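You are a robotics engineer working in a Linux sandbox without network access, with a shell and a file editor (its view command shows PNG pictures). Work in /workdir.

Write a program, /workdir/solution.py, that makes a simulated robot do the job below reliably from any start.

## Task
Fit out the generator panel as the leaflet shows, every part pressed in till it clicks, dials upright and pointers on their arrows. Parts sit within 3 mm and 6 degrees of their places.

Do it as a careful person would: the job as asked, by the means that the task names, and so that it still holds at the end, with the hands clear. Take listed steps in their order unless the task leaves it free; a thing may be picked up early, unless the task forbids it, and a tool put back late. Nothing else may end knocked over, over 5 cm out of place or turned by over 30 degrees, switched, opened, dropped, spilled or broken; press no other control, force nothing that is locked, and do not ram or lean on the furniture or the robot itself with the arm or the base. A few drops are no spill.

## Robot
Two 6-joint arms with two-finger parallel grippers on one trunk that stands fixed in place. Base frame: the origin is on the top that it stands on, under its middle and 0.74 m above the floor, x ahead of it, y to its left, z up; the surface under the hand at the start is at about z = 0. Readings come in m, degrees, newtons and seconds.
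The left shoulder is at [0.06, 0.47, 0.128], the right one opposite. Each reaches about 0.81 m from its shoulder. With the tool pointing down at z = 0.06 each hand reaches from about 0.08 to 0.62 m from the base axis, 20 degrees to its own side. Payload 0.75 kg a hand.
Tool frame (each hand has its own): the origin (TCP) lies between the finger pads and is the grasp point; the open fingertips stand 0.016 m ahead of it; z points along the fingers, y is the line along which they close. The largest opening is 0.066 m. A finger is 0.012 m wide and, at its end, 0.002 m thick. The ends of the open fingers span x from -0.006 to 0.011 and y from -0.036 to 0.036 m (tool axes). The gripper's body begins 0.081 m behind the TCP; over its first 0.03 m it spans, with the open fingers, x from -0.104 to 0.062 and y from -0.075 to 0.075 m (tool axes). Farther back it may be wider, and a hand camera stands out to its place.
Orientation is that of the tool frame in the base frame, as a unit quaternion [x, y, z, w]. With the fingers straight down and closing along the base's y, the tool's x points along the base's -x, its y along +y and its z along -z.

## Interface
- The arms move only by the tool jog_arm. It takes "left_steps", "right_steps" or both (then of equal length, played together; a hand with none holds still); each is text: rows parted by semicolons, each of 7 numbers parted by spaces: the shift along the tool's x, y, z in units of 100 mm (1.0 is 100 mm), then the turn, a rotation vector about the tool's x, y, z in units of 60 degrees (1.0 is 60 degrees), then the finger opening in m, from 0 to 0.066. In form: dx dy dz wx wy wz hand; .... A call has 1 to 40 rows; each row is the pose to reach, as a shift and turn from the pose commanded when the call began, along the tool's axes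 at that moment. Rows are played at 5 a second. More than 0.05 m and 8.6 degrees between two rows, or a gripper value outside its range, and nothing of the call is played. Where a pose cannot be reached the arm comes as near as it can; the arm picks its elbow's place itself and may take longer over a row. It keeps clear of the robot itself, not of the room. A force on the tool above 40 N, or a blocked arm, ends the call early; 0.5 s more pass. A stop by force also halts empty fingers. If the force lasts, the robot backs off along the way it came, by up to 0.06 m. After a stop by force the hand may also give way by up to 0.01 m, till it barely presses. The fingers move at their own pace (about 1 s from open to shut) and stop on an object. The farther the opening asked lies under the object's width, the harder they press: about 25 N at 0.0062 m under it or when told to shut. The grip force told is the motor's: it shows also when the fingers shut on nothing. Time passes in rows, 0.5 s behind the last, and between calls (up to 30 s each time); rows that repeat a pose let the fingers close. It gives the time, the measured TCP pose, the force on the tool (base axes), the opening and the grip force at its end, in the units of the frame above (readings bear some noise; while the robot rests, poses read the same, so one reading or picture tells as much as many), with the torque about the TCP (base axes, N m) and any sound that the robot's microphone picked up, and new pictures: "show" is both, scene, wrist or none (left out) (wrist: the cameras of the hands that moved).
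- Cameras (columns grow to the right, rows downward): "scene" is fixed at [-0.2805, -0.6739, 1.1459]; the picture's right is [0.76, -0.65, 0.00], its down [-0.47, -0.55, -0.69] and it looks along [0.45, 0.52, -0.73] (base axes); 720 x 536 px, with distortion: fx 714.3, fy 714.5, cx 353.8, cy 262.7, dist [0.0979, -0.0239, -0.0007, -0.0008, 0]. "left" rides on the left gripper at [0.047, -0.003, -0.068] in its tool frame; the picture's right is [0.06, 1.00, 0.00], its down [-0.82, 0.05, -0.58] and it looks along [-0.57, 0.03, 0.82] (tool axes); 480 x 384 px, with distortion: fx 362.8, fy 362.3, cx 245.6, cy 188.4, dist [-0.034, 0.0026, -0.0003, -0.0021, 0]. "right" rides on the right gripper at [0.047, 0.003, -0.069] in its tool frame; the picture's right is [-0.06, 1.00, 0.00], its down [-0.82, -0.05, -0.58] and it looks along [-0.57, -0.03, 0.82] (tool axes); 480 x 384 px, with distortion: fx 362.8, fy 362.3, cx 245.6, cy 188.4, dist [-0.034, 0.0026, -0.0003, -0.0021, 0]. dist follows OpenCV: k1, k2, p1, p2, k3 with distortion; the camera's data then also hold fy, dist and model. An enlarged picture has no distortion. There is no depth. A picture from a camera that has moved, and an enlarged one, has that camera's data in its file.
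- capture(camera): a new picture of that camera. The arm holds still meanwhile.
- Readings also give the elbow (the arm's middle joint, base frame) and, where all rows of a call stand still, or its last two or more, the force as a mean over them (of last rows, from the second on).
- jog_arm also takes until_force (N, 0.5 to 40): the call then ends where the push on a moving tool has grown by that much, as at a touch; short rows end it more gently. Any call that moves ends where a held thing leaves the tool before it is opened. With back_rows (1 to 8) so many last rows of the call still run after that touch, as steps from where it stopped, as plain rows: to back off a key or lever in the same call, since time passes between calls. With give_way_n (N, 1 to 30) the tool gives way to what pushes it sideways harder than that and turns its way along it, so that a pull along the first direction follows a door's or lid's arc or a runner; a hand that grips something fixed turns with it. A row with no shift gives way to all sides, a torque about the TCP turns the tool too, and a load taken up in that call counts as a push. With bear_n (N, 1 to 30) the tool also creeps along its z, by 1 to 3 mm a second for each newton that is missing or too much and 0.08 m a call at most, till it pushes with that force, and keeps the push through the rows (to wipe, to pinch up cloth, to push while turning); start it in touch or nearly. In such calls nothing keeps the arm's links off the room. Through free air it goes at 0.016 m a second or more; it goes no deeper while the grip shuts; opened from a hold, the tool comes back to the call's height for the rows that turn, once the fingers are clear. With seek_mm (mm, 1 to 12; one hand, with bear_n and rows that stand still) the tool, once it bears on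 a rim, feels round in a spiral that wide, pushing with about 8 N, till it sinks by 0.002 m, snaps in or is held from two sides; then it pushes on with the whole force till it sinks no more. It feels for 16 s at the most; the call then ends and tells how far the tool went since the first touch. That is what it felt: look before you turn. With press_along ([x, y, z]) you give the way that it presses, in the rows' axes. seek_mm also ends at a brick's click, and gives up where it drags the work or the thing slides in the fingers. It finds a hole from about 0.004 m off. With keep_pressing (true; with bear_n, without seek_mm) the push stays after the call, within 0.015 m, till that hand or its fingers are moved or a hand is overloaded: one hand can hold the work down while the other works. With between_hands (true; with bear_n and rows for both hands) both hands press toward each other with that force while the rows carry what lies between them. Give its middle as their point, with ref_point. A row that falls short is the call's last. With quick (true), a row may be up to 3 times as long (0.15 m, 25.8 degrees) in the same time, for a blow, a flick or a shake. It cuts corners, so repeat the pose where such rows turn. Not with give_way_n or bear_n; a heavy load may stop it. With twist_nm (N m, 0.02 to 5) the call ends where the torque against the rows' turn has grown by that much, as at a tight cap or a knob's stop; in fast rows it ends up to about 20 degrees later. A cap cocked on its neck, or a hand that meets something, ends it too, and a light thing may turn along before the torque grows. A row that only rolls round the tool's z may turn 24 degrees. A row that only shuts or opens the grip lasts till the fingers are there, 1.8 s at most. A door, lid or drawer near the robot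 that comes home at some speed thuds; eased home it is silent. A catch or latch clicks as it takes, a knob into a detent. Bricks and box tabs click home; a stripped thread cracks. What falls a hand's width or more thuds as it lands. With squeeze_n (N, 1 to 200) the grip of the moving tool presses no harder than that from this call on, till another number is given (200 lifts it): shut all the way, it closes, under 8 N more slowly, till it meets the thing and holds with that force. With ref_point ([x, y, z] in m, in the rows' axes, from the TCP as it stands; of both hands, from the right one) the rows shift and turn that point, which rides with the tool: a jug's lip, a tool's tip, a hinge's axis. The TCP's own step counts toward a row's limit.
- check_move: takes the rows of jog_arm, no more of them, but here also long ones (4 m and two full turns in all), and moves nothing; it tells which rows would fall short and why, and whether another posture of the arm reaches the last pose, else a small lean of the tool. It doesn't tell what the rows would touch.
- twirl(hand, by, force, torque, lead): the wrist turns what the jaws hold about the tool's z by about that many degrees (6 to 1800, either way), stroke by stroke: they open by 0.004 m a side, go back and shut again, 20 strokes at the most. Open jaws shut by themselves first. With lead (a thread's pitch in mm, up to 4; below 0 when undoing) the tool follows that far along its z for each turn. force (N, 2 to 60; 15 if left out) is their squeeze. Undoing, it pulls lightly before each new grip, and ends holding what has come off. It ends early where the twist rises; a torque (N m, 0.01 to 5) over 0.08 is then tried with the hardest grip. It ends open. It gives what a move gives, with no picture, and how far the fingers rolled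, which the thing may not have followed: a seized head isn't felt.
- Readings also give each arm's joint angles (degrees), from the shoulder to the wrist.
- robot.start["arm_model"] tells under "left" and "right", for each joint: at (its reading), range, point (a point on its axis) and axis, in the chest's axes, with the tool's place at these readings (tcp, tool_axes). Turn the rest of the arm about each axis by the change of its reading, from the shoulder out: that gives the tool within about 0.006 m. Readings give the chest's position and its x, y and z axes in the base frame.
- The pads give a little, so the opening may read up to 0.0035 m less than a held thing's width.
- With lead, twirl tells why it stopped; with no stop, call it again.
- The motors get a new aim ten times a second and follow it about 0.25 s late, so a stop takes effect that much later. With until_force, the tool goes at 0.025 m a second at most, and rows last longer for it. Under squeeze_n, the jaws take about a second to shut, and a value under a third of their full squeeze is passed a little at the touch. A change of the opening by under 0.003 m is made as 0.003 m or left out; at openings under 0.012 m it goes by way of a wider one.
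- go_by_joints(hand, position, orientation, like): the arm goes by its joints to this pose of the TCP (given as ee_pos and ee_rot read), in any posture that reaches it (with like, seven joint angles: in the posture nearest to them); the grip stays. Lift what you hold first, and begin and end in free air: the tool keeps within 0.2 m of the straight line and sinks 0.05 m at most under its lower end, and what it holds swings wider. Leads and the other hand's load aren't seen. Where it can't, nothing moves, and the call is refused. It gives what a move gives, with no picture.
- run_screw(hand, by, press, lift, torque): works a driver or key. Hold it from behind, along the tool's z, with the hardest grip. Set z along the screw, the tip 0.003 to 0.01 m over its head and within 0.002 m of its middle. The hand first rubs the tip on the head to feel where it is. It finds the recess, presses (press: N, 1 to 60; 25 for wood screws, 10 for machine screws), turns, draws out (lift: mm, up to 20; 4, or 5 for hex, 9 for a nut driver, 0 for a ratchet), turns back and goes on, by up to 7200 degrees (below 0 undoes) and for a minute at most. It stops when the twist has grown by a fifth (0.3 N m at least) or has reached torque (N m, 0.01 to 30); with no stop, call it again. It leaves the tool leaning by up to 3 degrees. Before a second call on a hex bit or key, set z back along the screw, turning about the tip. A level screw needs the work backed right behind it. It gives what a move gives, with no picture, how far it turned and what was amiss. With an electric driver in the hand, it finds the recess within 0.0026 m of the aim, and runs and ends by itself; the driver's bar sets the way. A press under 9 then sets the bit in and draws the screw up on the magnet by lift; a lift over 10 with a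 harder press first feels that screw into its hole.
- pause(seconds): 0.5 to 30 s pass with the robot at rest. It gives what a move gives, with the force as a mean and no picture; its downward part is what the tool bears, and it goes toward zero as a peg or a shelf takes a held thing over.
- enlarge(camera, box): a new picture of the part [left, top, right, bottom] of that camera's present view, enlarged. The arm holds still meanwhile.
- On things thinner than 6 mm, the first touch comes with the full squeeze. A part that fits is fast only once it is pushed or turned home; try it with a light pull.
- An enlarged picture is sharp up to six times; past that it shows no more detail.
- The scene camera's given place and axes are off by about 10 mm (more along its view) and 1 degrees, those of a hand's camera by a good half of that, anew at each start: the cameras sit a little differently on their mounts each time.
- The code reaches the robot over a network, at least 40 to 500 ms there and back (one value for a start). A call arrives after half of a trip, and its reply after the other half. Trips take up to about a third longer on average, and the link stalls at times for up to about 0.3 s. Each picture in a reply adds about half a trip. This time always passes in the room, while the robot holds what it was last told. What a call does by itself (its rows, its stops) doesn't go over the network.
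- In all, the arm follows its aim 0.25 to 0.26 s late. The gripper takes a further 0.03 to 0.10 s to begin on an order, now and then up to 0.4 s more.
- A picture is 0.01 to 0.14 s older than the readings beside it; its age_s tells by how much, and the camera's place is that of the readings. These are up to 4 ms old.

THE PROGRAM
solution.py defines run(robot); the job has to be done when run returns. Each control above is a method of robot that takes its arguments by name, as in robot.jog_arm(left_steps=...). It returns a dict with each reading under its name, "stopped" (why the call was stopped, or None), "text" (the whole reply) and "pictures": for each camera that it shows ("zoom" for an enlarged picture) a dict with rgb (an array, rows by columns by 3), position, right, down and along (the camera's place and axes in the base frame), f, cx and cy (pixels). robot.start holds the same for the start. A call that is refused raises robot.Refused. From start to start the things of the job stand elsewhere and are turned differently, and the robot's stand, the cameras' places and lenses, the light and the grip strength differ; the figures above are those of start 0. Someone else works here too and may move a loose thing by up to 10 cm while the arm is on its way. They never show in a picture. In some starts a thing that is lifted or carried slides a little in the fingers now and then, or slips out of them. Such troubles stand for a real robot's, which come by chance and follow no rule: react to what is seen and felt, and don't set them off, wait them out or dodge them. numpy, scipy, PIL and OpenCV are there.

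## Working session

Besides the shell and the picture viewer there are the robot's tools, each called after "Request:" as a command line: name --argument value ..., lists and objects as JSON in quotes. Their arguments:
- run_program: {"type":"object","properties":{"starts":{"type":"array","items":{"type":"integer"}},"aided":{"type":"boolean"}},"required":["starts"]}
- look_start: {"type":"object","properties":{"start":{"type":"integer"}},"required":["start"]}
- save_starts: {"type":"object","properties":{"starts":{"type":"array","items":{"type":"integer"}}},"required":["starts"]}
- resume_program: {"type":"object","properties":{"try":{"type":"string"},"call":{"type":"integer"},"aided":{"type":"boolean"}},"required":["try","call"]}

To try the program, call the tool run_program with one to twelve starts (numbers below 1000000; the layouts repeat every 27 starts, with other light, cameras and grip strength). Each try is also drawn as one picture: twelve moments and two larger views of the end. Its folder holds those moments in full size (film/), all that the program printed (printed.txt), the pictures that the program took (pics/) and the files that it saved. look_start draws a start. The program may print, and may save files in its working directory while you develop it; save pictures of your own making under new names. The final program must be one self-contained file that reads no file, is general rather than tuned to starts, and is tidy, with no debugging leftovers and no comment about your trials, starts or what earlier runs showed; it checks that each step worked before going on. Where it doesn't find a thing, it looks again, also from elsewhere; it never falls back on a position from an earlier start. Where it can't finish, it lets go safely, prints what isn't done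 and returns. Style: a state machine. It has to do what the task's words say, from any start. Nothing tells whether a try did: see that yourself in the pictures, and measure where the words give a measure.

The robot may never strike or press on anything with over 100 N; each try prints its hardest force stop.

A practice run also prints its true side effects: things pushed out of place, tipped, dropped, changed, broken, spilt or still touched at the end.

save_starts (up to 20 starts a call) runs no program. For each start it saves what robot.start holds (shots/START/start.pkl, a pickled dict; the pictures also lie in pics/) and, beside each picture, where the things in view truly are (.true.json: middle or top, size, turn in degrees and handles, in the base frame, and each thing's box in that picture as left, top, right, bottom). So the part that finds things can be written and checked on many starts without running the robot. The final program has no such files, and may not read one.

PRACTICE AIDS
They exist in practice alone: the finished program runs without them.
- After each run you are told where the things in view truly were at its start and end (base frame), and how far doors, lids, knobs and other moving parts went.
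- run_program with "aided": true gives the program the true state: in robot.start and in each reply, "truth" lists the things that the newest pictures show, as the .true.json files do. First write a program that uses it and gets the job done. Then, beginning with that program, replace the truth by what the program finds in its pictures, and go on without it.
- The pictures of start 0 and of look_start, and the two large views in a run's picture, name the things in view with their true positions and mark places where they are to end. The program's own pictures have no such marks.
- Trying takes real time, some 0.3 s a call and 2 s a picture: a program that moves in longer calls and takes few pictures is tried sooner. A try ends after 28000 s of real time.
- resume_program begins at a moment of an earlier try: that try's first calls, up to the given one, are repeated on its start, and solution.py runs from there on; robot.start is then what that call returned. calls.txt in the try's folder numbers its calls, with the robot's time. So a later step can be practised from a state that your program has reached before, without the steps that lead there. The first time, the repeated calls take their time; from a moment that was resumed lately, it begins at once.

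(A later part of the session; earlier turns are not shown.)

```bash
cd /workdir; cat src/i_job.py
```

```text
from h_scene import *  # build: drop


# ------------------------------------------------------------------- the job

MOST_TROUBLES, MOST_STATES = 14, 150
HOVER, DIP = 36 * MM, 7 * MM
HOVER_SHARES = np.c_[[1, 1.3, 1.6, 2, .7]]
PRESS_FORCES, MOST_PUSHES = np.array([12, 18]), 4
# For each try at entering a socket: the aim's offset along x and y, and how wide to stir, in mm.
ENTRIES = np.array([(0, 0, 2.5), (0, 0, 3.5), (1, 0, 4), (-.5, .9, 4), (-.5, -.9, 5)]) * MM


class Step:
    """One part to fit, and what has been tried for it."""

    def __init__(self, kind, place):
        self.kind, self.seat = kind, frame((*np.multiply(place, MM), kind.seat))
        self.troubles, self.states, self.pushes, self.turns = 0, 0, 0, 0
        self.last_place, self.search = None, None

    def __str__(self):
        x, y = self.seat[:2, 3] / MM
        return f'the {self.kind.name} at ({x:.0f}, {y:.0f}) mm on the panel'


class Held:
    """A part in the fingers, and how it sits there."""

    def __init__(self, arm, kind, pose):
        """Measure the part that stood at this pose till the fingers just now shut on it."""
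        self.arm, self.kind, self.spin = arm, kind, 0.
        view, tool = arm.look(), arm.tool
        middle, closing, axis = carry(pose, kind.middle)[0], tool[:3, 1], pose[:3, 2]
        along = closing * (closing @ axis)
        axes = aligned(pose[:3, :3], 2, unit(max(along, axis - along, key=length)))
        pose = frame(middle + closing * (closing @ (tool[:3, 3] - middle)) - axes @ kind.middle, axes)
        shift = view.best_shift(kind.solid, pose[None], (4, 10))[2]
        start = view.shifted(pose, carry(tool, PINCH)[0], shift)
        seen, _, share = view.fit(kind.solid, start, doubt((1.5, 1, 1), (.5, .5, 1)), (3, 3, 2, 2),
                                  tool[:3, :3], prior=pose)
        log('grip', 'share %.2f' % share, change_to(inverse(tool) @ seen, inverse(tool) @ pose) / doubt(1, 1), 'opening %.1f' % (arm.opening / MM))  # dev
        pose = seen if share > .35 else pose
        keep('grip', view, kind, pose)  # dev
        self.imprint = Imprint(view, kind.solid, pose)
        self.settle(inverse(tool) @ pose)

    def settle(self, imprinted):
        self.imprinted = imprinted
        radius = np.hypot(self.kind.solid.radius, self.kind.middle[2])
        self.arm.load = np.c_[carry(imprinted, self.kind.middle), radius]

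    @property
    def hold(self):
        """The part's pose in the tool frame."""
        return self.imprinted @ frame(axes=turn(2, self.spin))

    @property
    def pose(self):
        return self.arm.tool @ self.hold

    def is_gripped(self):
        return self.arm.opening > self.arm.grip + 2.5 * MM

    def follow(self, view):
        """Take in any slide. Tells whether it is still known how the part sits."""
        if not self.is_gripped():
            raise Trouble(f'the {self.kind.name} is no longer in the fingers')
        if len(self.imprint.marks[0]) < 24:
            return True
        imprinted, closeness = self.imprint.follow(view, self.arm.tool, self.imprinted, PINCH)
        log('hold', len(self.imprint.marks[0]), 'share %.2f' % closeness, change_to(imprinted, self.imprinted) / doubt(1, 1), 'opening %.1f' % (self.arm.opening / MM))  # dev
        keep('hold', view, self.kind, self.arm.tool @ imprinted)  # dev
        if closeness > .3:
            self.settle(imprinted)
        return closeness > .3

    def read_face(self, view):
        """Take in which way the dial or the pointer points."""
        top = self.pose @ frame(2 * self.kind.middle)
        angle, likeness = self.kind.face.read(view, top, 1.5 * MM, ((180, 6), (4, .5)))
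        log('face %.2f' % likeness, 'turned %.1f' % (angle / DEG))  # dev
        if likeness > .45:
            self.spin += self.kind.squared(angle)
        return likeness > .45


class Job:
    """The state machine. Each state is a method that returns the next state, or None at the end."""

    def __init__(self, robot):
        self.bench, self.refusal = Bench(robot), robot.Refused
        self.steps, self.undone, self.prepared = [Step(*entry) for entry in KIT], [], False
        self.part = None  # the sighting of the part in work, while it is at rest
        self.leg = None  # how it is grasped and where it goes
        self.held = None  # how it sits in the fingers
        self.seen = None  # the panel's pose as the hand over the socket last saw it
        self.clicks = 0  # how many clicks had been heard when this step began

    @property
    def step(self):
        return self.steps[0]

    @property
    def arm(self):
        return self.bench.arm

    def run(self, state):
        while state:
            checkpoint(self, state)  # dev
            try:
                state = state()
            except (Trouble, self.refusal) as trouble:
                print(f'Trouble: {trouble}')
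                if not self.steps:
                    break
                self.step.troubles += 1
                state = self.recover
            if state and self.steps:
                self.step.states += 1
                if self.step.troubles > MOST_TROUBLES or self.step.states > MOST_STATES:
                    state = self.give_up
        for step in self.undone + self.steps:
            print(f'Not done: {step}')

    # States

    def prepare(self):
        """Find the panel, learn the arms' errors on it, and survey the table."""
        bench, records = self.bench, []
        bench.find_panel()
        for side in SHOULDER:
            bench.calibrate(side, records)
        for _ in bench.sweep(bench.table_spots(), 2.5):
            pass
        bench.on_table = [part.middle[:2] for part in bench.parts() if part.score > SURE]
        self.prepared = True
        return self.choose

    def choose(self):
        """Settle on the part for the leaflet's next step."""
        if not self.steps:
            return self.finish
        self.part = self.candidate(self.step.last_place)
        return self.examine if self.part else self.search

    def search(self):
        """Look for the part, first where it was last and then farther off."""
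        step = self.step
        if step.search is None:
            step.search = self.bench.sweeps(step.last_place)
        for _ in step.search:
            if self.candidate(step.last_place):
                return self.choose
        step.search = None
        step.troubles += 3
        raise Trouble(f'the {step.kind.name} was not found')

    def examine(self):
        """Look at the part from close by, till two views agree on what it is and how it lies."""
        bench, step, earlier = self.bench, self.step, self.part
        views = bench.views(bench.room(), [earlier.middle], (.16, .2), (-5, 10, 25, 40))
        for view in itertools.islice(views, 4):
            bench.forget(earlier)
            found = bench.study(view, [earlier])[0]
            part = self.candidate(earlier.middle)
            if part not in found:
                continue
            if part.agrees_with(earlier) and part.score + min(earlier.score, SURE) > 1.8 * SURE:
                self.part, step.last_place, step.search = part, part.middle, None
                return self.verify if self.is_in_socket(part) else self.pick
            if length(part.middle - earlier.middle) > 40 * MM:
                break
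            earlier = part
        bench.forget(earlier)
        if self.part.score > SURE:
            step.last_place = self.part.middle
        return self.choose

    def pick(self):
        """Grasp the part in the way that leads to its socket soonest, and lift it."""
        bench, part, kind = self.bench, self.part, self.step.kind
        room, whole = bench.room(without=part), bench.room()
        leg = self.leg = self.planner(room).first_leg(part.pose)
        log('leg', kind.name, (part.middle / MM).round(), round(part.pose[2, 2], 2), leg.side, 'lean %.0f' % (np.arctan2(leg.grasp[2, 0], -leg.grasp[2, 2]) / DEG), 'roll %.0f' % (np.arcsin(leg.grasp[2, 1]) / DEG), 'w %.0f+%.0f' % (leg.width / MM, leg.spare / MM), 'gap %.1f' % (room.clearance(leg.side, joints_for(leg.side, leg.grasp), min(.066, leg.width + leg.spare)) / MM), leg.landing.spot, leg.landing.axis)  # dev
        bench.use(whole, leg.side)
        arm, closing = self.arm, leg.grasp[:3, 1]
        arm.grip = min(leg.width + leg.spare, WIDE_OPEN)
        back, camera_is_low = unit(UP - closing[2] * closing), leg.grasp[2, 0] < -.3
        ways = [unit(back - leg.grasp[:3, 2]), .7 * back] if camera_is_low else HOVER_SHARES * back
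        self.hover(room, leg.grasp, ways, whole)
        pose = self.confirm(arm.look(), part, camera_is_low)
        grasp = pose @ inverse(part.pose) @ leg.grasp
        arm.home_in(grasp, back, (24, 13, 5, 0))
        arm.make_up(grasp, 1.3 * MM)
        log('at grasp', change_to(grasp, arm.tool) / doubt(1, 1))  # dev
        arm.set_grip(leg.width - 8 * MM)
        if not -5 * MM < arm.opening - leg.width < 5 * MM:
            raise Trouble(f'the fingers shut to {arm.opening / MM:.0f} mm on the {kind.name}')
        bench.forget(part)
        self.held = Held(arm, kind, pose)
        if self.is_in_socket(part) and leg.landing.spot is None:
            self.align(afresh=True)
            return self.press
        arm.lift(HOVER + 10 * MM)
        self.held.follow(arm.look())
        return self.insert if leg.landing.spot is None else self.set_down

    def set_down(self):
        """Put the held part on the table, to be taken again in a better way."""
        bench, arm, held = self.bench, self.arm, self.held
        room = bench.room()
        self.hover(room, self.landing_pose(room))
        held.follow(arm.look())
        arm.home_in(self.landing_pose(room), UP, (20, 12))
        known = held.follow(arm.look())
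        goal = self.landing_pose(room)
        for gap in (5, -1):
            arm.glide(raised(goal, gap * MM), correction=.8)
        log('at landing', change_to(goal, arm.tool) / doubt(1, 1), 'tilt %.1f' % (np.arccos(held.pose[2, 2]) / DEG))  # dev
        settles = held.pose[:3, 2] @ self.leg.landing.axis > np.cos(6 * DEG)
        axes = aligned(held.pose[:3, :3], 2, self.leg.landing.axis)
        place = carry(held.pose, held.kind.middle)[0] * (1, 1, 0)
        self.part = Sighting(held.kind, held.kind.resting(place, axes), SURE + .1)
        bench.sightings.append(self.part)
        self.step.last_place = self.part.middle
        self.let_go(FINGER_ROOM)
        return self.pick if known and settles and not self.step.troubles else self.examine

    def insert(self):
        """Line the held part up with its socket by sight, and let it in gently."""
        bench, arm, step, kind = self.bench, self.arm, self.step, self.step.kind
        for looked_round in (False, True):
            room, self.seen = bench.room(), bench.panel.pose
            self.hover(room, self.socket_pose(kind.mouth))
            if self.align(afresh=True) or looked_round:
                break
            bench.relocate_panel()
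        step.pushes = 0
        for *offset, radius in ENTRIES:
            arm.home_in(self.socket_pose(kind.mouth), UP, (20, 14))
            self.align()
            joints, margin = arm.solve(raised(self.socket_pose(kind.seat), 6 * MM))
            if margin < 0 or room.clearance(arm.side, joints, arm.opening) < -2 * MM:
                raise Trouble(f'the {kind.name} sits too far askew in the fingers')
            if self.enter(frame((*offset, 0)), radius):
                return self.press
            arm.lift(14 * MM)
        raise Trouble(f'the {kind.name} did not enter its socket')

    def press(self):
        """Lower the part in its socket and press it home.

        A round dial or knob would roll between the fingers, so it is only turned the right way.
        """
        arm, held, kind = self.arm, self.held, self.step.kind
        rolls = kind.face and not kind.solid.square
        askew = bearing(held.pose[:3, 0] @ self.seen[:3, :3]) if rolls else 0
        log('askew %.1f' % (askew / DEG))  # dev
        goal = held.pose @ frame(axes=turn(2, -askew)) @ inverse(held.hold)
        rest = self.foot()[2] - kind.seat
        if not self.has_clicked():
            arm.glide(goal)
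            arm.glide(raised(goal, -rest), SLOW / 2)
            log('lowered %.1f' % ((self.foot()[2] - kind.seat) / MM))  # dev
        if not self.has_clicked() and self.foot()[2] > kind.seat + 6.5 * MM:
            raise Trouble(f'the {kind.name} sticks on its way into the socket')
        if not self.has_clicked() and not rolls:
            arm.press(PRESS_FORCES)
        log('pressed', self.has_clicked(), 'short %.1f' % ((self.foot()[2] - kind.seat) / MM))  # dev
        self.step.last_place = self.socket_middle()
        self.let_go(TIGHT_ROOM + MM)
        return self.verify

    def verify(self):
        """See how the part stands in its socket, and go on only when it has clicked in."""
        bench, step, kind = self.bench, self.step, self.step.kind
        view = self.arm.look()
        pose, paint, share = self.measure_seat(view)
        offset = change_to(inverse(self.seen) @ pose, step.seat)
        log('verify', self.has_clicked(), 'paint %.2f share %.2f' % (paint, share), offset / doubt(1, 1))  # dev
        bench.forget(Sighting(kind, pose, 0))
        there = paint > .11
        straight = there and share > .65
        worn_out = step.pushes == MOST_PUSHES
        if self.has_clicked() or straight and worn_out:
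            if not self.has_clicked():
                print(f'No click was heard, but under the hardest push {step} looks home.')
            bench.panel.fit(kind.solid, step.seat)
            bench.loose.remove(kind)
            self.next_step()
            return self.choose
        if straight and kind.face and abs(offset[5]) > min(2.5 + .5 * step.turns, 5) * DEG:
            self.part, step.turns = Sighting(kind, pose, SURE), step.turns + 1
            return self.pick
        toppled = not straight and any(
            part.kind is kind and part.score > SURE and part.middle[2] > PANEL_TOP
            for part in bench.study(view)[0])
        if there and not toppled and not worn_out:
            return self.push
        raise Trouble(f'the {kind.name} is not home in its socket')

    def push(self):
        """Press the part home with the shut fingers."""
        bench, arm, step = self.bench, self.arm, self.step
        room, top = bench.room(), carry(self.seen @ step.seat, 2 * step.kind.middle)[0]
        headings = bearing(-arm.tool[:3, 0]) + HEADINGS[:, None]
        axes = tool_axes(headings, np.arange(-30, 31, 5) * DEG).reshape(-1, 3, 3)
        tools = frame(top - axes @ (PINCH + TIP * UP), axes)
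        costs = (awkwardness(room, arm, raised(tools, 8 * MM), 0) + 30 * (1 + axes[:, 2, 2])
                 + arm.effort(arm.solve(tools)[0]))
        goal = tools[costs.argmin()]
        self.hover(room, goal)
        arm.set_grip(0)
        arm.home_in(goal, UP, (20, 12, 6, 2, -1))
        arm.press(PRESS_FORCES + 4 * step.pushes, 1.5 * MM * step.pushes)
        step.pushes += 1
        log('pushed', self.has_clicked(), change_to(goal, arm.tool) / doubt(1, 1))  # dev
        arm.lift(HOVER)
        arm.set_grip(min(step.kind.width + FINGER_ROOM, WIDE_OPEN))
        return self.verify

    def recover(self):
        """Get the hand empty and clear, so that the step can begin again."""
        bench, arm, step = self.bench, self.arm, self.step
        if not self.prepared:
            return self.prepare
        if self.held and self.has_clicked():
            self.let_go(TIGHT_ROOM + MM)
            return self.verify
        if self.held and self.held.is_gripped():
            arm.lift(24 * MM)
            landing = self.planner(bench.room()).refuge(arm.side, arm.tool, self.held.hold)
            self.leg = self.leg._replace(landing=landing)
            return self.set_down
        dropped, self.held, arm.load = self.held, None, NO_LOAD
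        arm.set_grip(max(arm.grip, arm.opening + 6 * MM))
        if dropped:
            step.last_place, step.search = arm.tool[:3, 3] * (1, 1, 0), None
            arm.grip = min(step.kind.width + FINGER_ROOM, WIDE_OPEN)
        arm.lift(np.clip(.13 - arm.tool[2, 3], 0, HOVER))
        if dropped and length((step.last_place - self.socket_middle())[:2]) < 25 * MM:
            return self.verify
        return self.choose

    def give_up(self):
        """Leave this step, and any that would cover it, undone."""
        failed = self.next_step()
        covering = [step for step in self.steps
                    if length(step.seat[:2, 3] - failed.seat[:2, 3]) < MM]
        self.undone += [failed] + covering
        self.steps = [step for step in self.steps if step not in covering]
        if self.held:
            outline = carry(self.held.pose, failed.kind.solid.rims[0])
            drop = min(self.bench.room().gap(outline).min(), outline[:, 2].min())
            self.arm.glide(raised(self.arm.tool, -drop))
            self.let_go(TIGHT_ROOM)
        return self.choose if self.prepared else None

    def finish(self):
        self.arm.grip = WIDE_OPEN
        self.bench.park(self.bench.room())
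        if not self.undone:
            print('All parts are in.')

    # Helpers

    def has_clicked(self):
        return self.bench.clicks > self.clicks

    def next_step(self):
        self.clicks = self.bench.clicks
        return self.steps.pop(0)

    def socket_middle(self):
        """Where the middle of the part in work is when it is home."""
        return carry(self.bench.panel.pose @ self.step.seat, self.step.kind.middle)[0]

    def is_in_socket(self, part):
        off = part.middle - self.socket_middle()
        return length(off[:2]) < 3 * MM and off[2] < 6 * MM and rest_of(part.pose) == UPRIGHT

    def foot(self):
        """Where the held part's foot is, in the panel's frame."""
        return (inverse(self.seen) @ self.held.pose)[:3, 3]

    def candidate(self, near):
        """The most likely part of the kind in work; of several good ones, the nearest."""
        parts = [part for part in self.bench.parts() if part.kind is self.step.kind]
        return max(parts, default=None, key=lambda part: part.score + (
            0 if near is None else np.exp(-length((part.middle - near)[:2]) / .06)))

    def planner(self, room):
        """A planner whose choices vary the more, the more has gone wrong in this step."""
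        bench, step = self.bench, self.step
        return Planner(bench.arms, room, step.kind, bench.panel, bench.panel.pose @ step.seat,
                       bench.free_spots(room, step.kind),
                       lambda count: bench.dice.random(count) * (.1 + step.troubles))

    def hover(self, room, tool, ways=HOVER_SHARES * UP, whole=None):
        """Go to the first free pose of those that lie these ways from the given one."""
        arm = self.arm
        joints, margins = arm.solve(frame(HOVER * np.array(ways)) @ tool)
        gaps = room.clearance(arm.side, joints, arm.grip, arm.load)
        self.bench.go(whole or room, joints[np.argmax(np.minimum(gaps, 3 * MM) + (margins > 0))])

    def let_go(self, spare):
        self.arm.set_grip(self.leg.width + spare)
        self.held, self.arm.load = None, NO_LOAD
        self.arm.lift(HOVER + 10 * MM)

    def confirm(self, view, part, camera_is_low):
        """The part's pose as seen from just over it."""
        kind, pivot = part.kind, carry(part.pose, part.kind.pinch)[0]
        turns = kind.solid.square or rest_of(part.pose) == LYING
        angles = np.arange(-9, 10, 3) * DEG if turns else [0]
        swung = frame(pivot, turn(2, angles)) @ frame(-pivot) @ part.pose
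        _, pose, shift = view.best_shift(kind.solid, swung, 11)
        pose, _, share = view.fit(kind.solid, view.shifted(pose, pivot, shift),
                                  doubt((2, 2, .6), (.1, .1, 4 if turns else .1)), (4, 3, 2, 2),
                                  prior=part.pose)
        finder = Finder(view, self.arm.table, self.bench.panel)
        paint = finder.paint_score(kind, pose)
        log('confirm', 'share %.2f paint %.2f' % (share, paint), change_to(pose, part.pose) / doubt(1, 1))  # dev
        keep('confirm', view, kind, pose)  # dev
        if share < .4 or paint < (.08 if camera_is_low else .18):
            raise Trouble(f'the {kind.name} does not show where it was')
        if finder.is_reversed(kind, pose):
            raise Trouble(f'the {kind.name} lies the other way round')
        return pose

    def landing_pose(self, room):
        """The tool's pose that rests the held part on its spot, as squarely as there is room for."""
        arm, landing, hold = self.arm, self.leg.landing, self.held.hold
        askew = swing(landing.axes @ hold[:3, 2], landing.axis)
        for share in (1, .8, .6, .3, 0):
            axes = Rotation.from_rotvec(share * askew).as_matrix() @ landing.axes
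            tool = frame(landing.spot - axes @ PINCH, axes)
            tips = carry(tool, FINGER_BALLS[:5, :3])[:, 2].min() - 2 * MM
            lowest = carry(tool @ hold, self.held.kind.solid.rims[0])[:, 2].min()
            tool = raised(tool, -min(lowest, tips))
            joints, margin = arm.solve(tool)
            if margin > 0 and room.clearance(arm.side, joints, self.leg.width + FINGER_ROOM) > 0:
                break
        return tool

    def socket_pose(self, height):
        """The tool's pose that has the held part's foot so high over its place on the panel."""
        hold = self.held.hold
        axes = aligned(self.seen[:3, :3].T @ self.leg.landing.axes @ hold[:3, :3], 2, UP)
        place = np.r_[self.step.seat[:2, 3], height]
        return self.seen @ frame(place, np.eye(3) if self.step.kind.face else axes) @ inverse(hold)

    def align(self, afresh=False, strict=True):
        """Measure the held part and the panel in one picture. Tells whether the panel showed."""
        view, held, kind = self.arm.look(), self.held, self.step.kind
        known = held.follow(view) and (kind.face is None or held.read_face(view))
        if strict and not known:
            raise Trouble(f'the {kind.name} does not show as it should in the fingers')
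        view.cover(carry(held.pose, kind.solid.rims[0]), 3)
        leeway = (doubt(2, .5), WIDE_SEARCH) if afresh else (doubt(.7, .2), WIDE_SEARCH[2:])
        pose, _, share = view.fit(self.bench.panel, self.seen, *leeway)
        log('panel', 'share %.2f' % share, change_to(pose, self.seen) / doubt(1, 1))  # dev
        keep('panel', view, self.bench.panel, pose)  # dev
        if share > .5:
            self.seen = pose
        return share > .5

    def enter(self, offset, radius):
        """Lower the part into its socket, stirring if it sticks. Tells whether it went in."""
        arm, kind = self.arm, self.step.kind
        mouth = offset @ self.socket_pose(kind.mouth)
        for gap in (8, 4.5, 2):
            arm.glide(raised(mouth, gap * MM), correction=.8)
        miss = arm.make_up(raised(mouth, 2 * MM), 3 * MM)
        log('at mouth', miss / MM)  # dev
        if length(miss[:2]) > 3 * MM or miss[2] < -4.5 * MM:
            return False
        arm.glide(raised(mouth, -DIP), SLOW / 3, correction=.5)
        log('dipped %.1f' % ((kind.mouth - self.foot()[2]) / MM), change_to(raised(mouth, -DIP), arm.tool) / doubt(1, 1))  # dev
        if self.foot()[2] > kind.mouth - DIP + 2 * MM:
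            arm.stir(raised(mouth, -DIP), radius)
            log('sought %.1f' % ((kind.mouth - self.foot()[2]) / MM))  # dev
        self.align(strict=False)
        off, upright = self.foot() - self.step.seat[:3, 3], self.held.pose[:3, 2] @ self.seen[:3, 2]
        log('entered %.1f' % ((kind.mouth - self.foot()[2]) / MM), off / MM, 'tilt %.1f' % (np.arccos(upright) / DEG))  # dev
        return self.has_clicked() or (self.foot()[2] < kind.mouth - .6 * DIP
                                      and length(off[:2]) < 3 * MM and upright > np.cos(5 * DEG))

    def measure_seat(self, view):
        """The pose of the part in its socket, and how well its paints and its edges show there."""
        panel, step, kind = self.bench.panel, self.step, self.step.kind
        finder, clear = Finder(view, self.arm.table, panel), view.clear.copy()
        view.cover(carry(panel.pose @ step.seat, kind.solid.rims[0]), 8)
        pose, _, share = view.fit(panel, panel.pose, doubt(2, .5), WIDE_SEARCH)
        self.seen, view.clear = pose if share > .5 else panel.pose, clear
        pose, _, share = view.fit(kind.solid, self.seen @ step.seat, doubt((1, 1, 1.5), 1))
        if kind.face:
            pose = kind.oriented(view, pose, ((180, 6), (4, .5)))[0]
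        keep('seat', view, kind, pose)  # dev
        return pose, finder.paint_score(kind, pose), share


def run(robot):
    job = Job(robot)
    job.run(job.prepare)
```

```bash
cd /workdir; cat src/a_geometry.py src/f_arm.py
```

```text
"""Fits out the generator panel with two arms, guided by the cameras.

Lengths are in metres and angles in radians, unless a table says millimetres.
"""
import collections
import functools
import itertools

import cv2
import numpy as np
from scipy.optimize import least_squares, linear_sum_assignment
from scipy.spatial.transform import Rotation

MM = 0.001
DEG = np.pi / 180
UP = np.array([0, 0, 1.])


class Trouble(Exception):
    """A step did not work; the message tells what was seen or felt."""


# ------------------------------------------------------------------ geometry

def turn(axis, angle):
    """Rotation matrices about the coordinate axis 0, 1 or 2."""
    angle = np.asarray(angle, float)
    i, j = (axis + 1) % 3, (axis + 2) % 3
    matrix = np.zeros(angle.shape + (3, 3))
    matrix[..., axis, axis] = 1
    matrix[..., i, i] = matrix[..., j, j] = np.cos(angle)
    matrix[..., j, i] = np.sin(angle)
    matrix[..., i, j] = -np.sin(angle)
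    return matrix


def frame(place=(0, 0, 0), axes=np.eye(3)):
    """Poses as 4 x 4 matrices."""
    place = np.asarray(place, float)
    pose = np.zeros(np.broadcast_shapes(place.shape[:-1], axes.shape[:-2]) + (4, 4))
    pose[..., :3, :3], pose[..., :3, 3], pose[..., 3, 3] = axes, place, 1
    return pose


def carry(pose, points):
    """Points given in a frame, in the axes that the frame stands in."""
    return points @ np.swapaxes(pose[..., :3, :3], -1, -2) + pose[..., None, :3, 3]


def nudged(pose, change):
    """The pose shifted by change[:3] and turned about its origin by change[3:]."""
    return frame(pose[..., :3, 3] + change[..., :3],
                 Rotation.from_rotvec(change[..., 3:]).as_matrix() @ pose[..., :3, :3])


def change_to(goal, pose):
    """The change by which `nudged` takes the pose to the goal."""
    spin = Rotation.from_matrix(goal[..., :3, :3] @ np.swapaxes(pose[..., :3, :3], -1, -2))
    return np.concatenate([goal[..., :3, 3] - pose[..., :3, 3], spin.as_rotvec()], -1)


def raised(pose, height):
    return frame((0, 0, height)) @ pose


def swing(start, goal):
    """The least turn, as a rotation vector, that takes one direction to the other."""
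    normal = np.cross(start, goal)
    return unit(normal) * np.arctan2(length(normal), start @ goal)


def aligned(axes, number, direction):
    """The axes turned the least way that puts the one with this number along the direction."""
    return Rotation.from_rotvec(swing(axes[:, number], direction)).as_matrix() @ axes


def length(vectors):
    return np.linalg.norm(vectors, axis=-1)


def unit(vectors):
    return vectors / np.maximum(length(vectors), 1e-12)[..., None]


def bearing(vector):
    return np.arctan2(vector[..., 1], vector[..., 0])


def wrapped(angle):
    return (angle + np.pi) % (2 * np.pi) - np.pi


def circle(count):
    angles = (np.arange(count) + .5) * 2 * np.pi / count
    return np.c_[np.cos(angles), np.sin(angles), np.zeros(count)]


def spiral(radius, count):
    """Level shifts that circle twice, out to the radius and back to the middle."""
    shares = np.arange(1, count + 1) / count
    return radius * np.sqrt(4 * shares * (1 - shares))[:, None] * turn(2, 4 * np.pi * shares)[..., 0]


inverse = np.linalg.inv


# ---------------------------------------------------------------- kinematics

SHOULDER = {'left': np.array([.06, .47, .128]), 'right': np.array([.06, -.47, .128])}
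UPPER_ARM, FOREARM, HAND = np.array([.05955, 0, .3]), .3, .1998
# The least and the greatest reading of each joint that keeps the arm off the robot's body.
LIMITS = {side: np.array([(least, -95, 15, -125, 12, -168), (most, 67, 160, 125, 122, 168)]) * DEG
          for side, least, most in (('left', -76.5, 63.5), ('right', -63.5, 76.5))}
MOST_FOLD = 232 * DEG  # of elbow and wrist together, or the hand would meet the upper arm


def tool_axes(heading, lean=0.):
    """Fingers down, camera looking toward the heading; a lean turns the camera downward."""
    return turn(2, heading) @ turn(1, np.pi + np.asarray(lean))


def links(side, joints):
    """The tool's pose, the elbow and the wrist at these joint angles."""
    waist, shoulder, bend, roll, pitch, twist = np.moveaxis(joints, -1, 0)
    upper = turn(2, waist) @ turn(1, shoulder)
    fore = upper @ turn(1, bend)
    hand = fore @ turn(2, roll) @ turn(1, pitch) @ turn(2, twist)
    elbow = SHOULDER[side] + upper @ UPPER_ARM
    wrist = elbow + FOREARM * fore[..., 2]
    return frame(wrist + HAND * hand[..., 2], hand), elbow, wrist


def joints_for(side, tool):
    """Joint angles for tool poses."""
    reach = tool[..., :3, 3] - HAND * tool[..., :3, 2] - SHOULDER[side]
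    upper, crook = length(UPPER_ARM), np.arctan2(UPPER_ARM[0], UPPER_ARM[2])
    cosine = (length(reach) ** 2 - upper ** 2 - FOREARM ** 2) / (2 * upper * FOREARM)
    fold = np.arccos(np.clip(cosine, -1, 1))
    slope = (np.arctan2(length(reach[..., :2]), reach[..., 2])
             - np.arctan2(FOREARM * np.sin(fold), upper + FOREARM * np.cos(fold)))
    waist = bearing(reach)
    hand = turn(1, -slope - fold) @ turn(2, -waist) @ tool[..., :3, :3]
    return np.stack([waist, slope - crook, fold + crook, bearing(hand[..., 2]),
                     np.arccos(np.clip(hand[..., 2, 2], -1, 1)),
                     np.arctan2(hand[..., 2, 1], -hand[..., 2, 0])], -1)
from e_room import *  # build: drop


# ---------------------------------------------------------------------- arms

WIDE_OPEN = 66 * MM
FAST, SLOW = .22, .05
MOST_TRIM = doubt(10, 3)

# The joints' lag behind their aims: a fixed part and a part for each metre of reach.
SAG = np.array([[0, .22, -.25, 0, -.07, 0], [0, -3.1, 0, 0, 0, 0]]) * DEG
FRICTION = np.array([[.12, .35, .3, .15, .18, .12], [0, 1.4, 0, 0, 0, 0]]) * DEG
STIFFNESS = np.array([200, 300, 450, 35, 50, 25])  # N m for each radian

# The joints' errors: an offset at the middle posture and a slope from there.
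ERROR_DOUBT = np.array([[1.2, .6, .4, 2.5, 1.5, 1.5], [.3, .3, .3, .5, .5, .3]]) * DEG
MIDDLE = np.array([0, 10, 90, 0, 80, 0]) * DEG


def slack(side, read, way):
    """How far the aims must lead the joints, for their sag and their friction along the way."""
    reach = length((links(side, read)[2] - SHOULDER[side])[..., :2])[..., None]
    return SAG[0] + SAG[1] * reach + way * (FRICTION[0] + FRICTION[1] * reach)


class Arm:
    """One arm with its camera.

    Poses and joints are true ones, but for three in the motors' terms: `read` is what they
    tell, `wanted` what they should tell, and `aim` what they were told.
    """

    def __init__(self, robot, side):
        self.robot, self.side, self.grip, self.load = robot, side, WIDE_OPEN, NO_LOAD
        self.errors, self.clicks, self.table = np.zeros_like(ERROR_DOUBT), 0, None
        self.note(robot.start)
        self.told_mount = (inverse(links(side, self.read)[0])
                           @ camera_pose(robot.start['pictures'][side]))
        self.mount, self.mounted, self.blank = self.told_mount, False, None
        self.relax()

    def note(self, reply):
        tool = frame(reply[self.side + '_ee_pos'],
                     Rotation.from_quat(reply[self.side + '_ee_rot']).as_matrix())
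        self.read, self.opening = joints_for(self.side, tool), reply[self.side + '_opening']
        self.reply = reply
        heard = reply['text'].partition('heard:')[2].partition('\n')[0]
        self.clicks += 'snap' in heard or 'click' in heard

    def relax(self):
        """Aim at where the arm is, which also ends any push."""
        self.wanted, self.way, self.trim = self.read, np.zeros(6), np.zeros(6)
        self.aim = np.clip(self.read + slack(self.side, self.read, self.way), *LIMITS[self.side])
        pose = links(self.side, self.aim)[0]
        self.note(self.robot.go_by_joints(
            hand=self.side, position=pose[:3, 3].tolist(), like=self.reply[self.side + '_joint angles'],
            orientation=Rotation.from_matrix(pose[:3, :3]).as_quat().tolist()))

    def true(self, read, errors=None):
        """The joints' true angles at these readings."""
        offset, slope = self.errors if errors is None else errors
        return read + offset + slope * (read - MIDDLE)

    def reading(self, joints):
        return (joints - self.errors[0] + self.errors[1] * MIDDLE) / (1 + self.errors[1])

    def solve(self, tools):
        """Joint angles for tool poses, and the angle by which they keep within their limits."""
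        joints = joints_for(self.side, tools)
        read, (least, most) = self.reading(joints), LIMITS[self.side]
        return joints, np.minimum(np.minimum(read - least, most - read).min(-1),
                                  MOST_FOLD - read[..., 2] - read[..., 4])

    @property
    def joints(self):
        return self.true(self.read)

    @property
    def tool(self):
        return links(self.side, self.joints)[0]

    def play(self, aims, **options):
        """Send the arm through these aims, one to a row."""
        while len(aims):
            poses = inverse(links(self.side, self.aim)[0]) @ links(self.side, aims[:40])[0]
            turns = Rotation.from_matrix(poses[:, :3, :3]).as_rotvec()
            count = min(len(poses), 1 + np.argmax(np.r_[length(turns) > 110 * DEG, True]))
            table = np.c_[poses[:, :3, 3] / .1, turns / (60 * DEG), np.full(len(poses), self.grip)]
            rows = ';'.join(' '.join(f'{x:.6f}' for x in row) for row in table[:count])
            self.note(self.robot.jog_arm(**{self.side + '_steps': rows}, **options))
            self.aim, aims = aims[count - 1], aims[count:]
            halt = self.reply['stopped'] or 'out of reach' in self.reply['text'] and 'out of reach'
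            if halt and 'bear_n' not in options:
                self.relax()
                raise Trouble(f'the {self.side} arm was halted: {halt}')

    def follow(self, path, speed=FAST, correction=None):
        """Go through these joint angles; with a correction, make up that share of the last miss."""
        path = densely([self.wanted, *self.reading(np.array(path))], .2 * DEG)
        ways = np.array(list(itertools.accumulate(
            np.diff(path, axis=0), lambda way, step: np.clip(way + step / (.15 * DEG), -1, 1),
            initial=self.way)))
        miss = change_to(*links(self.side, np.array([self.wanted, self.read]))[0])
        trim = np.zeros(6) if correction is None else np.clip(self.trim + correction * miss, -MOST_TRIM, MOST_TRIM)
        leading = links(self.side, path + slack(self.side, path, ways))[0]
        aims = joints_for(self.side, nudged(leading, np.linspace(self.trim, trim, len(path))))
        aims = np.clip(aims, *LIMITS[self.side])
        aims[0], self.wanted, self.way, self.trim = self.aim, path[-1], ways[-1], trim
        tools, aimed = links(self.side, path)[0], links(self.side, aims)[0]
        steps, jumps = change_to(tools[1:], tools[:-1]), change_to(aimed[1:], aimed[:-1])
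        effort = np.maximum.reduce([length(steps[:, :3]) * 5 / speed, length(jumps[:, :3]) * 5 / FAST,
                                    length(jumps[:, 3:]) / (7 * DEG),
                                    np.abs(np.diff(aims, axis=0)).max(1) / (8 * DEG)])
        clock = np.r_[0, np.cumsum(effort + 1e-9)]
        shares = np.r_[.4, .8, np.ones(max(0, int(clock[-1] - 1.4))), .8, .4] if clock[-1] > 1 else np.r_[.7, .3]
        ticks = np.cumsum(shares) / shares.sum() * clock[-1]
        self.play(np.stack([np.interp(ticks, clock, column) for column in aims.T], 1))

    def glide(self, goal, speed=SLOW, correction=0.):
        """Take the tool straight to the pose."""
        start = links(self.side, self.true(self.wanted))[0]
        change = change_to(goal, start)
        self.follow(joints_for(self.side, nudged(start, np.linspace(0, change, 9)[1:])), speed, correction)

    def home_in(self, goal, back, gaps):
        """Come up to the pose in steps, from so far along `back`, each making up the last miss."""
        for count, gap in enumerate(gaps):
            self.glide(frame(gap * MM * back) @ goal, correction=.8 if count else 0)

    def make_up(self, goal, leeway):
        """Try for the pose once more if it was missed by more than the leeway; gives the miss."""
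        if length(goal[:3, 3] - self.tool[:3, 3]) > leeway:
            self.glide(goal, correction=.8)
        return goal[:3, 3] - self.tool[:3, 3]

    def lift(self, height):
        """Go straight up."""
        start = links(self.side, self.true(self.wanted))[0]
        self.glide(raised(start, min(height, 12 * MM)))
        if height > 12 * MM:
            self.glide(raised(start, height), 2 * SLOW)

    def set_grip(self, opening):
        self.grip = float(np.clip(opening, 0, WIDE_OPEN))
        self.play(self.aim[None])

    def stir(self, goal, radius):
        """Circle slowly round the pose."""
        self.follow(joints_for(self.side, frame(spiral(radius, 48)) @ goal), SLOW / 4)

    def press(self, forces, sway=0.):
        """Push straight down with one force after the other till it clicks, then ease off.

        The soft joints give way sideways as well as upward, so they are driven aslant.
        """
        places = links(self.side, self.joints + 1e-4 * np.eye(7, 6))[0][:, :3, 3]
        levers = places[:6] - places[6]
        way = unit(-(levers[:, 2] / STIFFNESS) @ levers)
        way = unit(np.r_[way[:2], min(way[2], -1.4 * length(way[:2]))])
        along = way @ links(self.side, self.aim + self.joints - self.read)[0][:3, :3]
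        shifts = np.vstack([np.zeros((5, 3)), spiral(sway, 16 if sway else 4)])
        aims, clicks = joints_for(self.side, frame(shifts) @ links(self.side, self.aim)[0]), self.clicks
        before = self.tool  # dev
        for force in forces:
            self.play(aims, bear_n=-force * way[2], press_along=along.tolist())
            log('bear', force, way, 'drift', change_to(self.tool, before) / doubt(1, 1), self.reply[self.side + '_ft_force'])  # dev
            if self.clicks > clicks or self.reply['stopped']:
                break
        self.relax()

    def picture(self):
        """An undistorted picture, and the joints' readings that go with it."""
        picture = self.robot.enlarge(camera=self.side, box=[0, 0, 480, 384])['pictures']['zoom']
        self.read = joints_for(self.side, camera_pose(picture) @ inverse(self.told_mount))
        return picture

    def look(self):
        """A view without the fingers. The first ones also show how the camera sits on the hand."""
        picture = self.picture()
        if not self.mounted:
            pose, _, share = find_fingers(View(picture, self.told_mount), self.opening)
            log('fingers', self.side, share, change_to(pose, np.eye(4)) / doubt(1, 1))  # dev
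            if share > .7:
                self.mount, self.mounted = inverse(pose) @ self.told_mount, True
        view = View(picture, self.tool @ self.mount)
        for hull in Fingers(self.opening).hulls:
            view.cover(carry(self.tool, hull), 3)
        if self.blank is None:
            self.blank = View(picture, self.mount)
            self.blank.clear = cv2.erode(view.clear, disc(41), borderValue=0)
        return view

    def hide_load(self, view):
        """Leave out of the view what the held part may hide."""
        for ball in self.load:
            view.cover(carry(self.tool, ball[:3] + ball[3] * OUTLOOKS))

    def would_see(self, camera, spots):
        """Which spots a camera at this pose would see from high enough, clear of the fingers."""
        seen = [self.blank.sees(self.blank.project(carry(self.mount @ inverse(camera), spots + rise * UP)))
                for rise in (0, 30 * MM)]
        return seen[0] & seen[1] & (unit(camera[:3, 3] - spots)[:, 2] > np.cos(40 * DEG))

    def viewpoints(self, room, targets, distance, leans, heading=0.):
        """Free postures from which the camera faces one of the targets, with the camera's poses."""
        headings = heading + np.arange(0, 360, 30)[:, None] * DEG
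        axes = tool_axes(headings, np.array(leans) * DEG).reshape(-1, 3, 3)
        ahead = self.mount[:3, 3] + distance * unit(self.mount[:3, 2] - .1 * self.mount[:3, 1])
        tools = frame(np.asarray(targets)[:, None] - axes @ ahead, axes).reshape(-1, 4, 4)
        joints, margins = self.solve(tools)
        joints, tools = joints[margins > 2 * DEG], tools[margins > 2 * DEG]
        free = room.clearance(self.side, joints, WIDE_OPEN, self.load) > 22 * MM
        return joints[free], tools[free] @ self.mount

    def effort(self, joints):
        """Roughly the seconds that it takes to get to these postures."""
        return np.abs(joints - self.joints).max(-1) / (35 * DEG) + 1


def calibrate(arms, sightings, panel_pose):
    """Find the joints' errors and the panel's pose that explain all sightings of the panel."""
    def unpack(x):
        pose = nudged(panel_pose, np.r_[x[:2], 0, 0, 0, x[2]])
        return pose, dict(zip(arms, x[3:].reshape(len(arms), *ERROR_DOUBT.shape) * ERROR_DOUBT))

    def misfit(x):
        pose, errors = unpack(x)
        terms = [x[:3] / (.03, .03, .1), x[3:]]
        for side, read, seen, weight in sightings:
            arm = arms[side]
            camera = links(side, arm.true(read, errors[side]))[0] @ arm.mount
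            term = weight @ change_to(camera @ seen, pose)
            terms.append(term / (1 + term @ term / 25) ** .25)
        return np.concatenate(terms)

    first = np.r_[0, 0, 0, np.ravel([arm.errors / ERROR_DOUBT for arm in arms.values()])]
    pose, errors = unpack(least_squares(misfit, first, x_scale='jac').x)
    for side, arm in arms.items():
        arm.errors = errors[side]
    return pose
```

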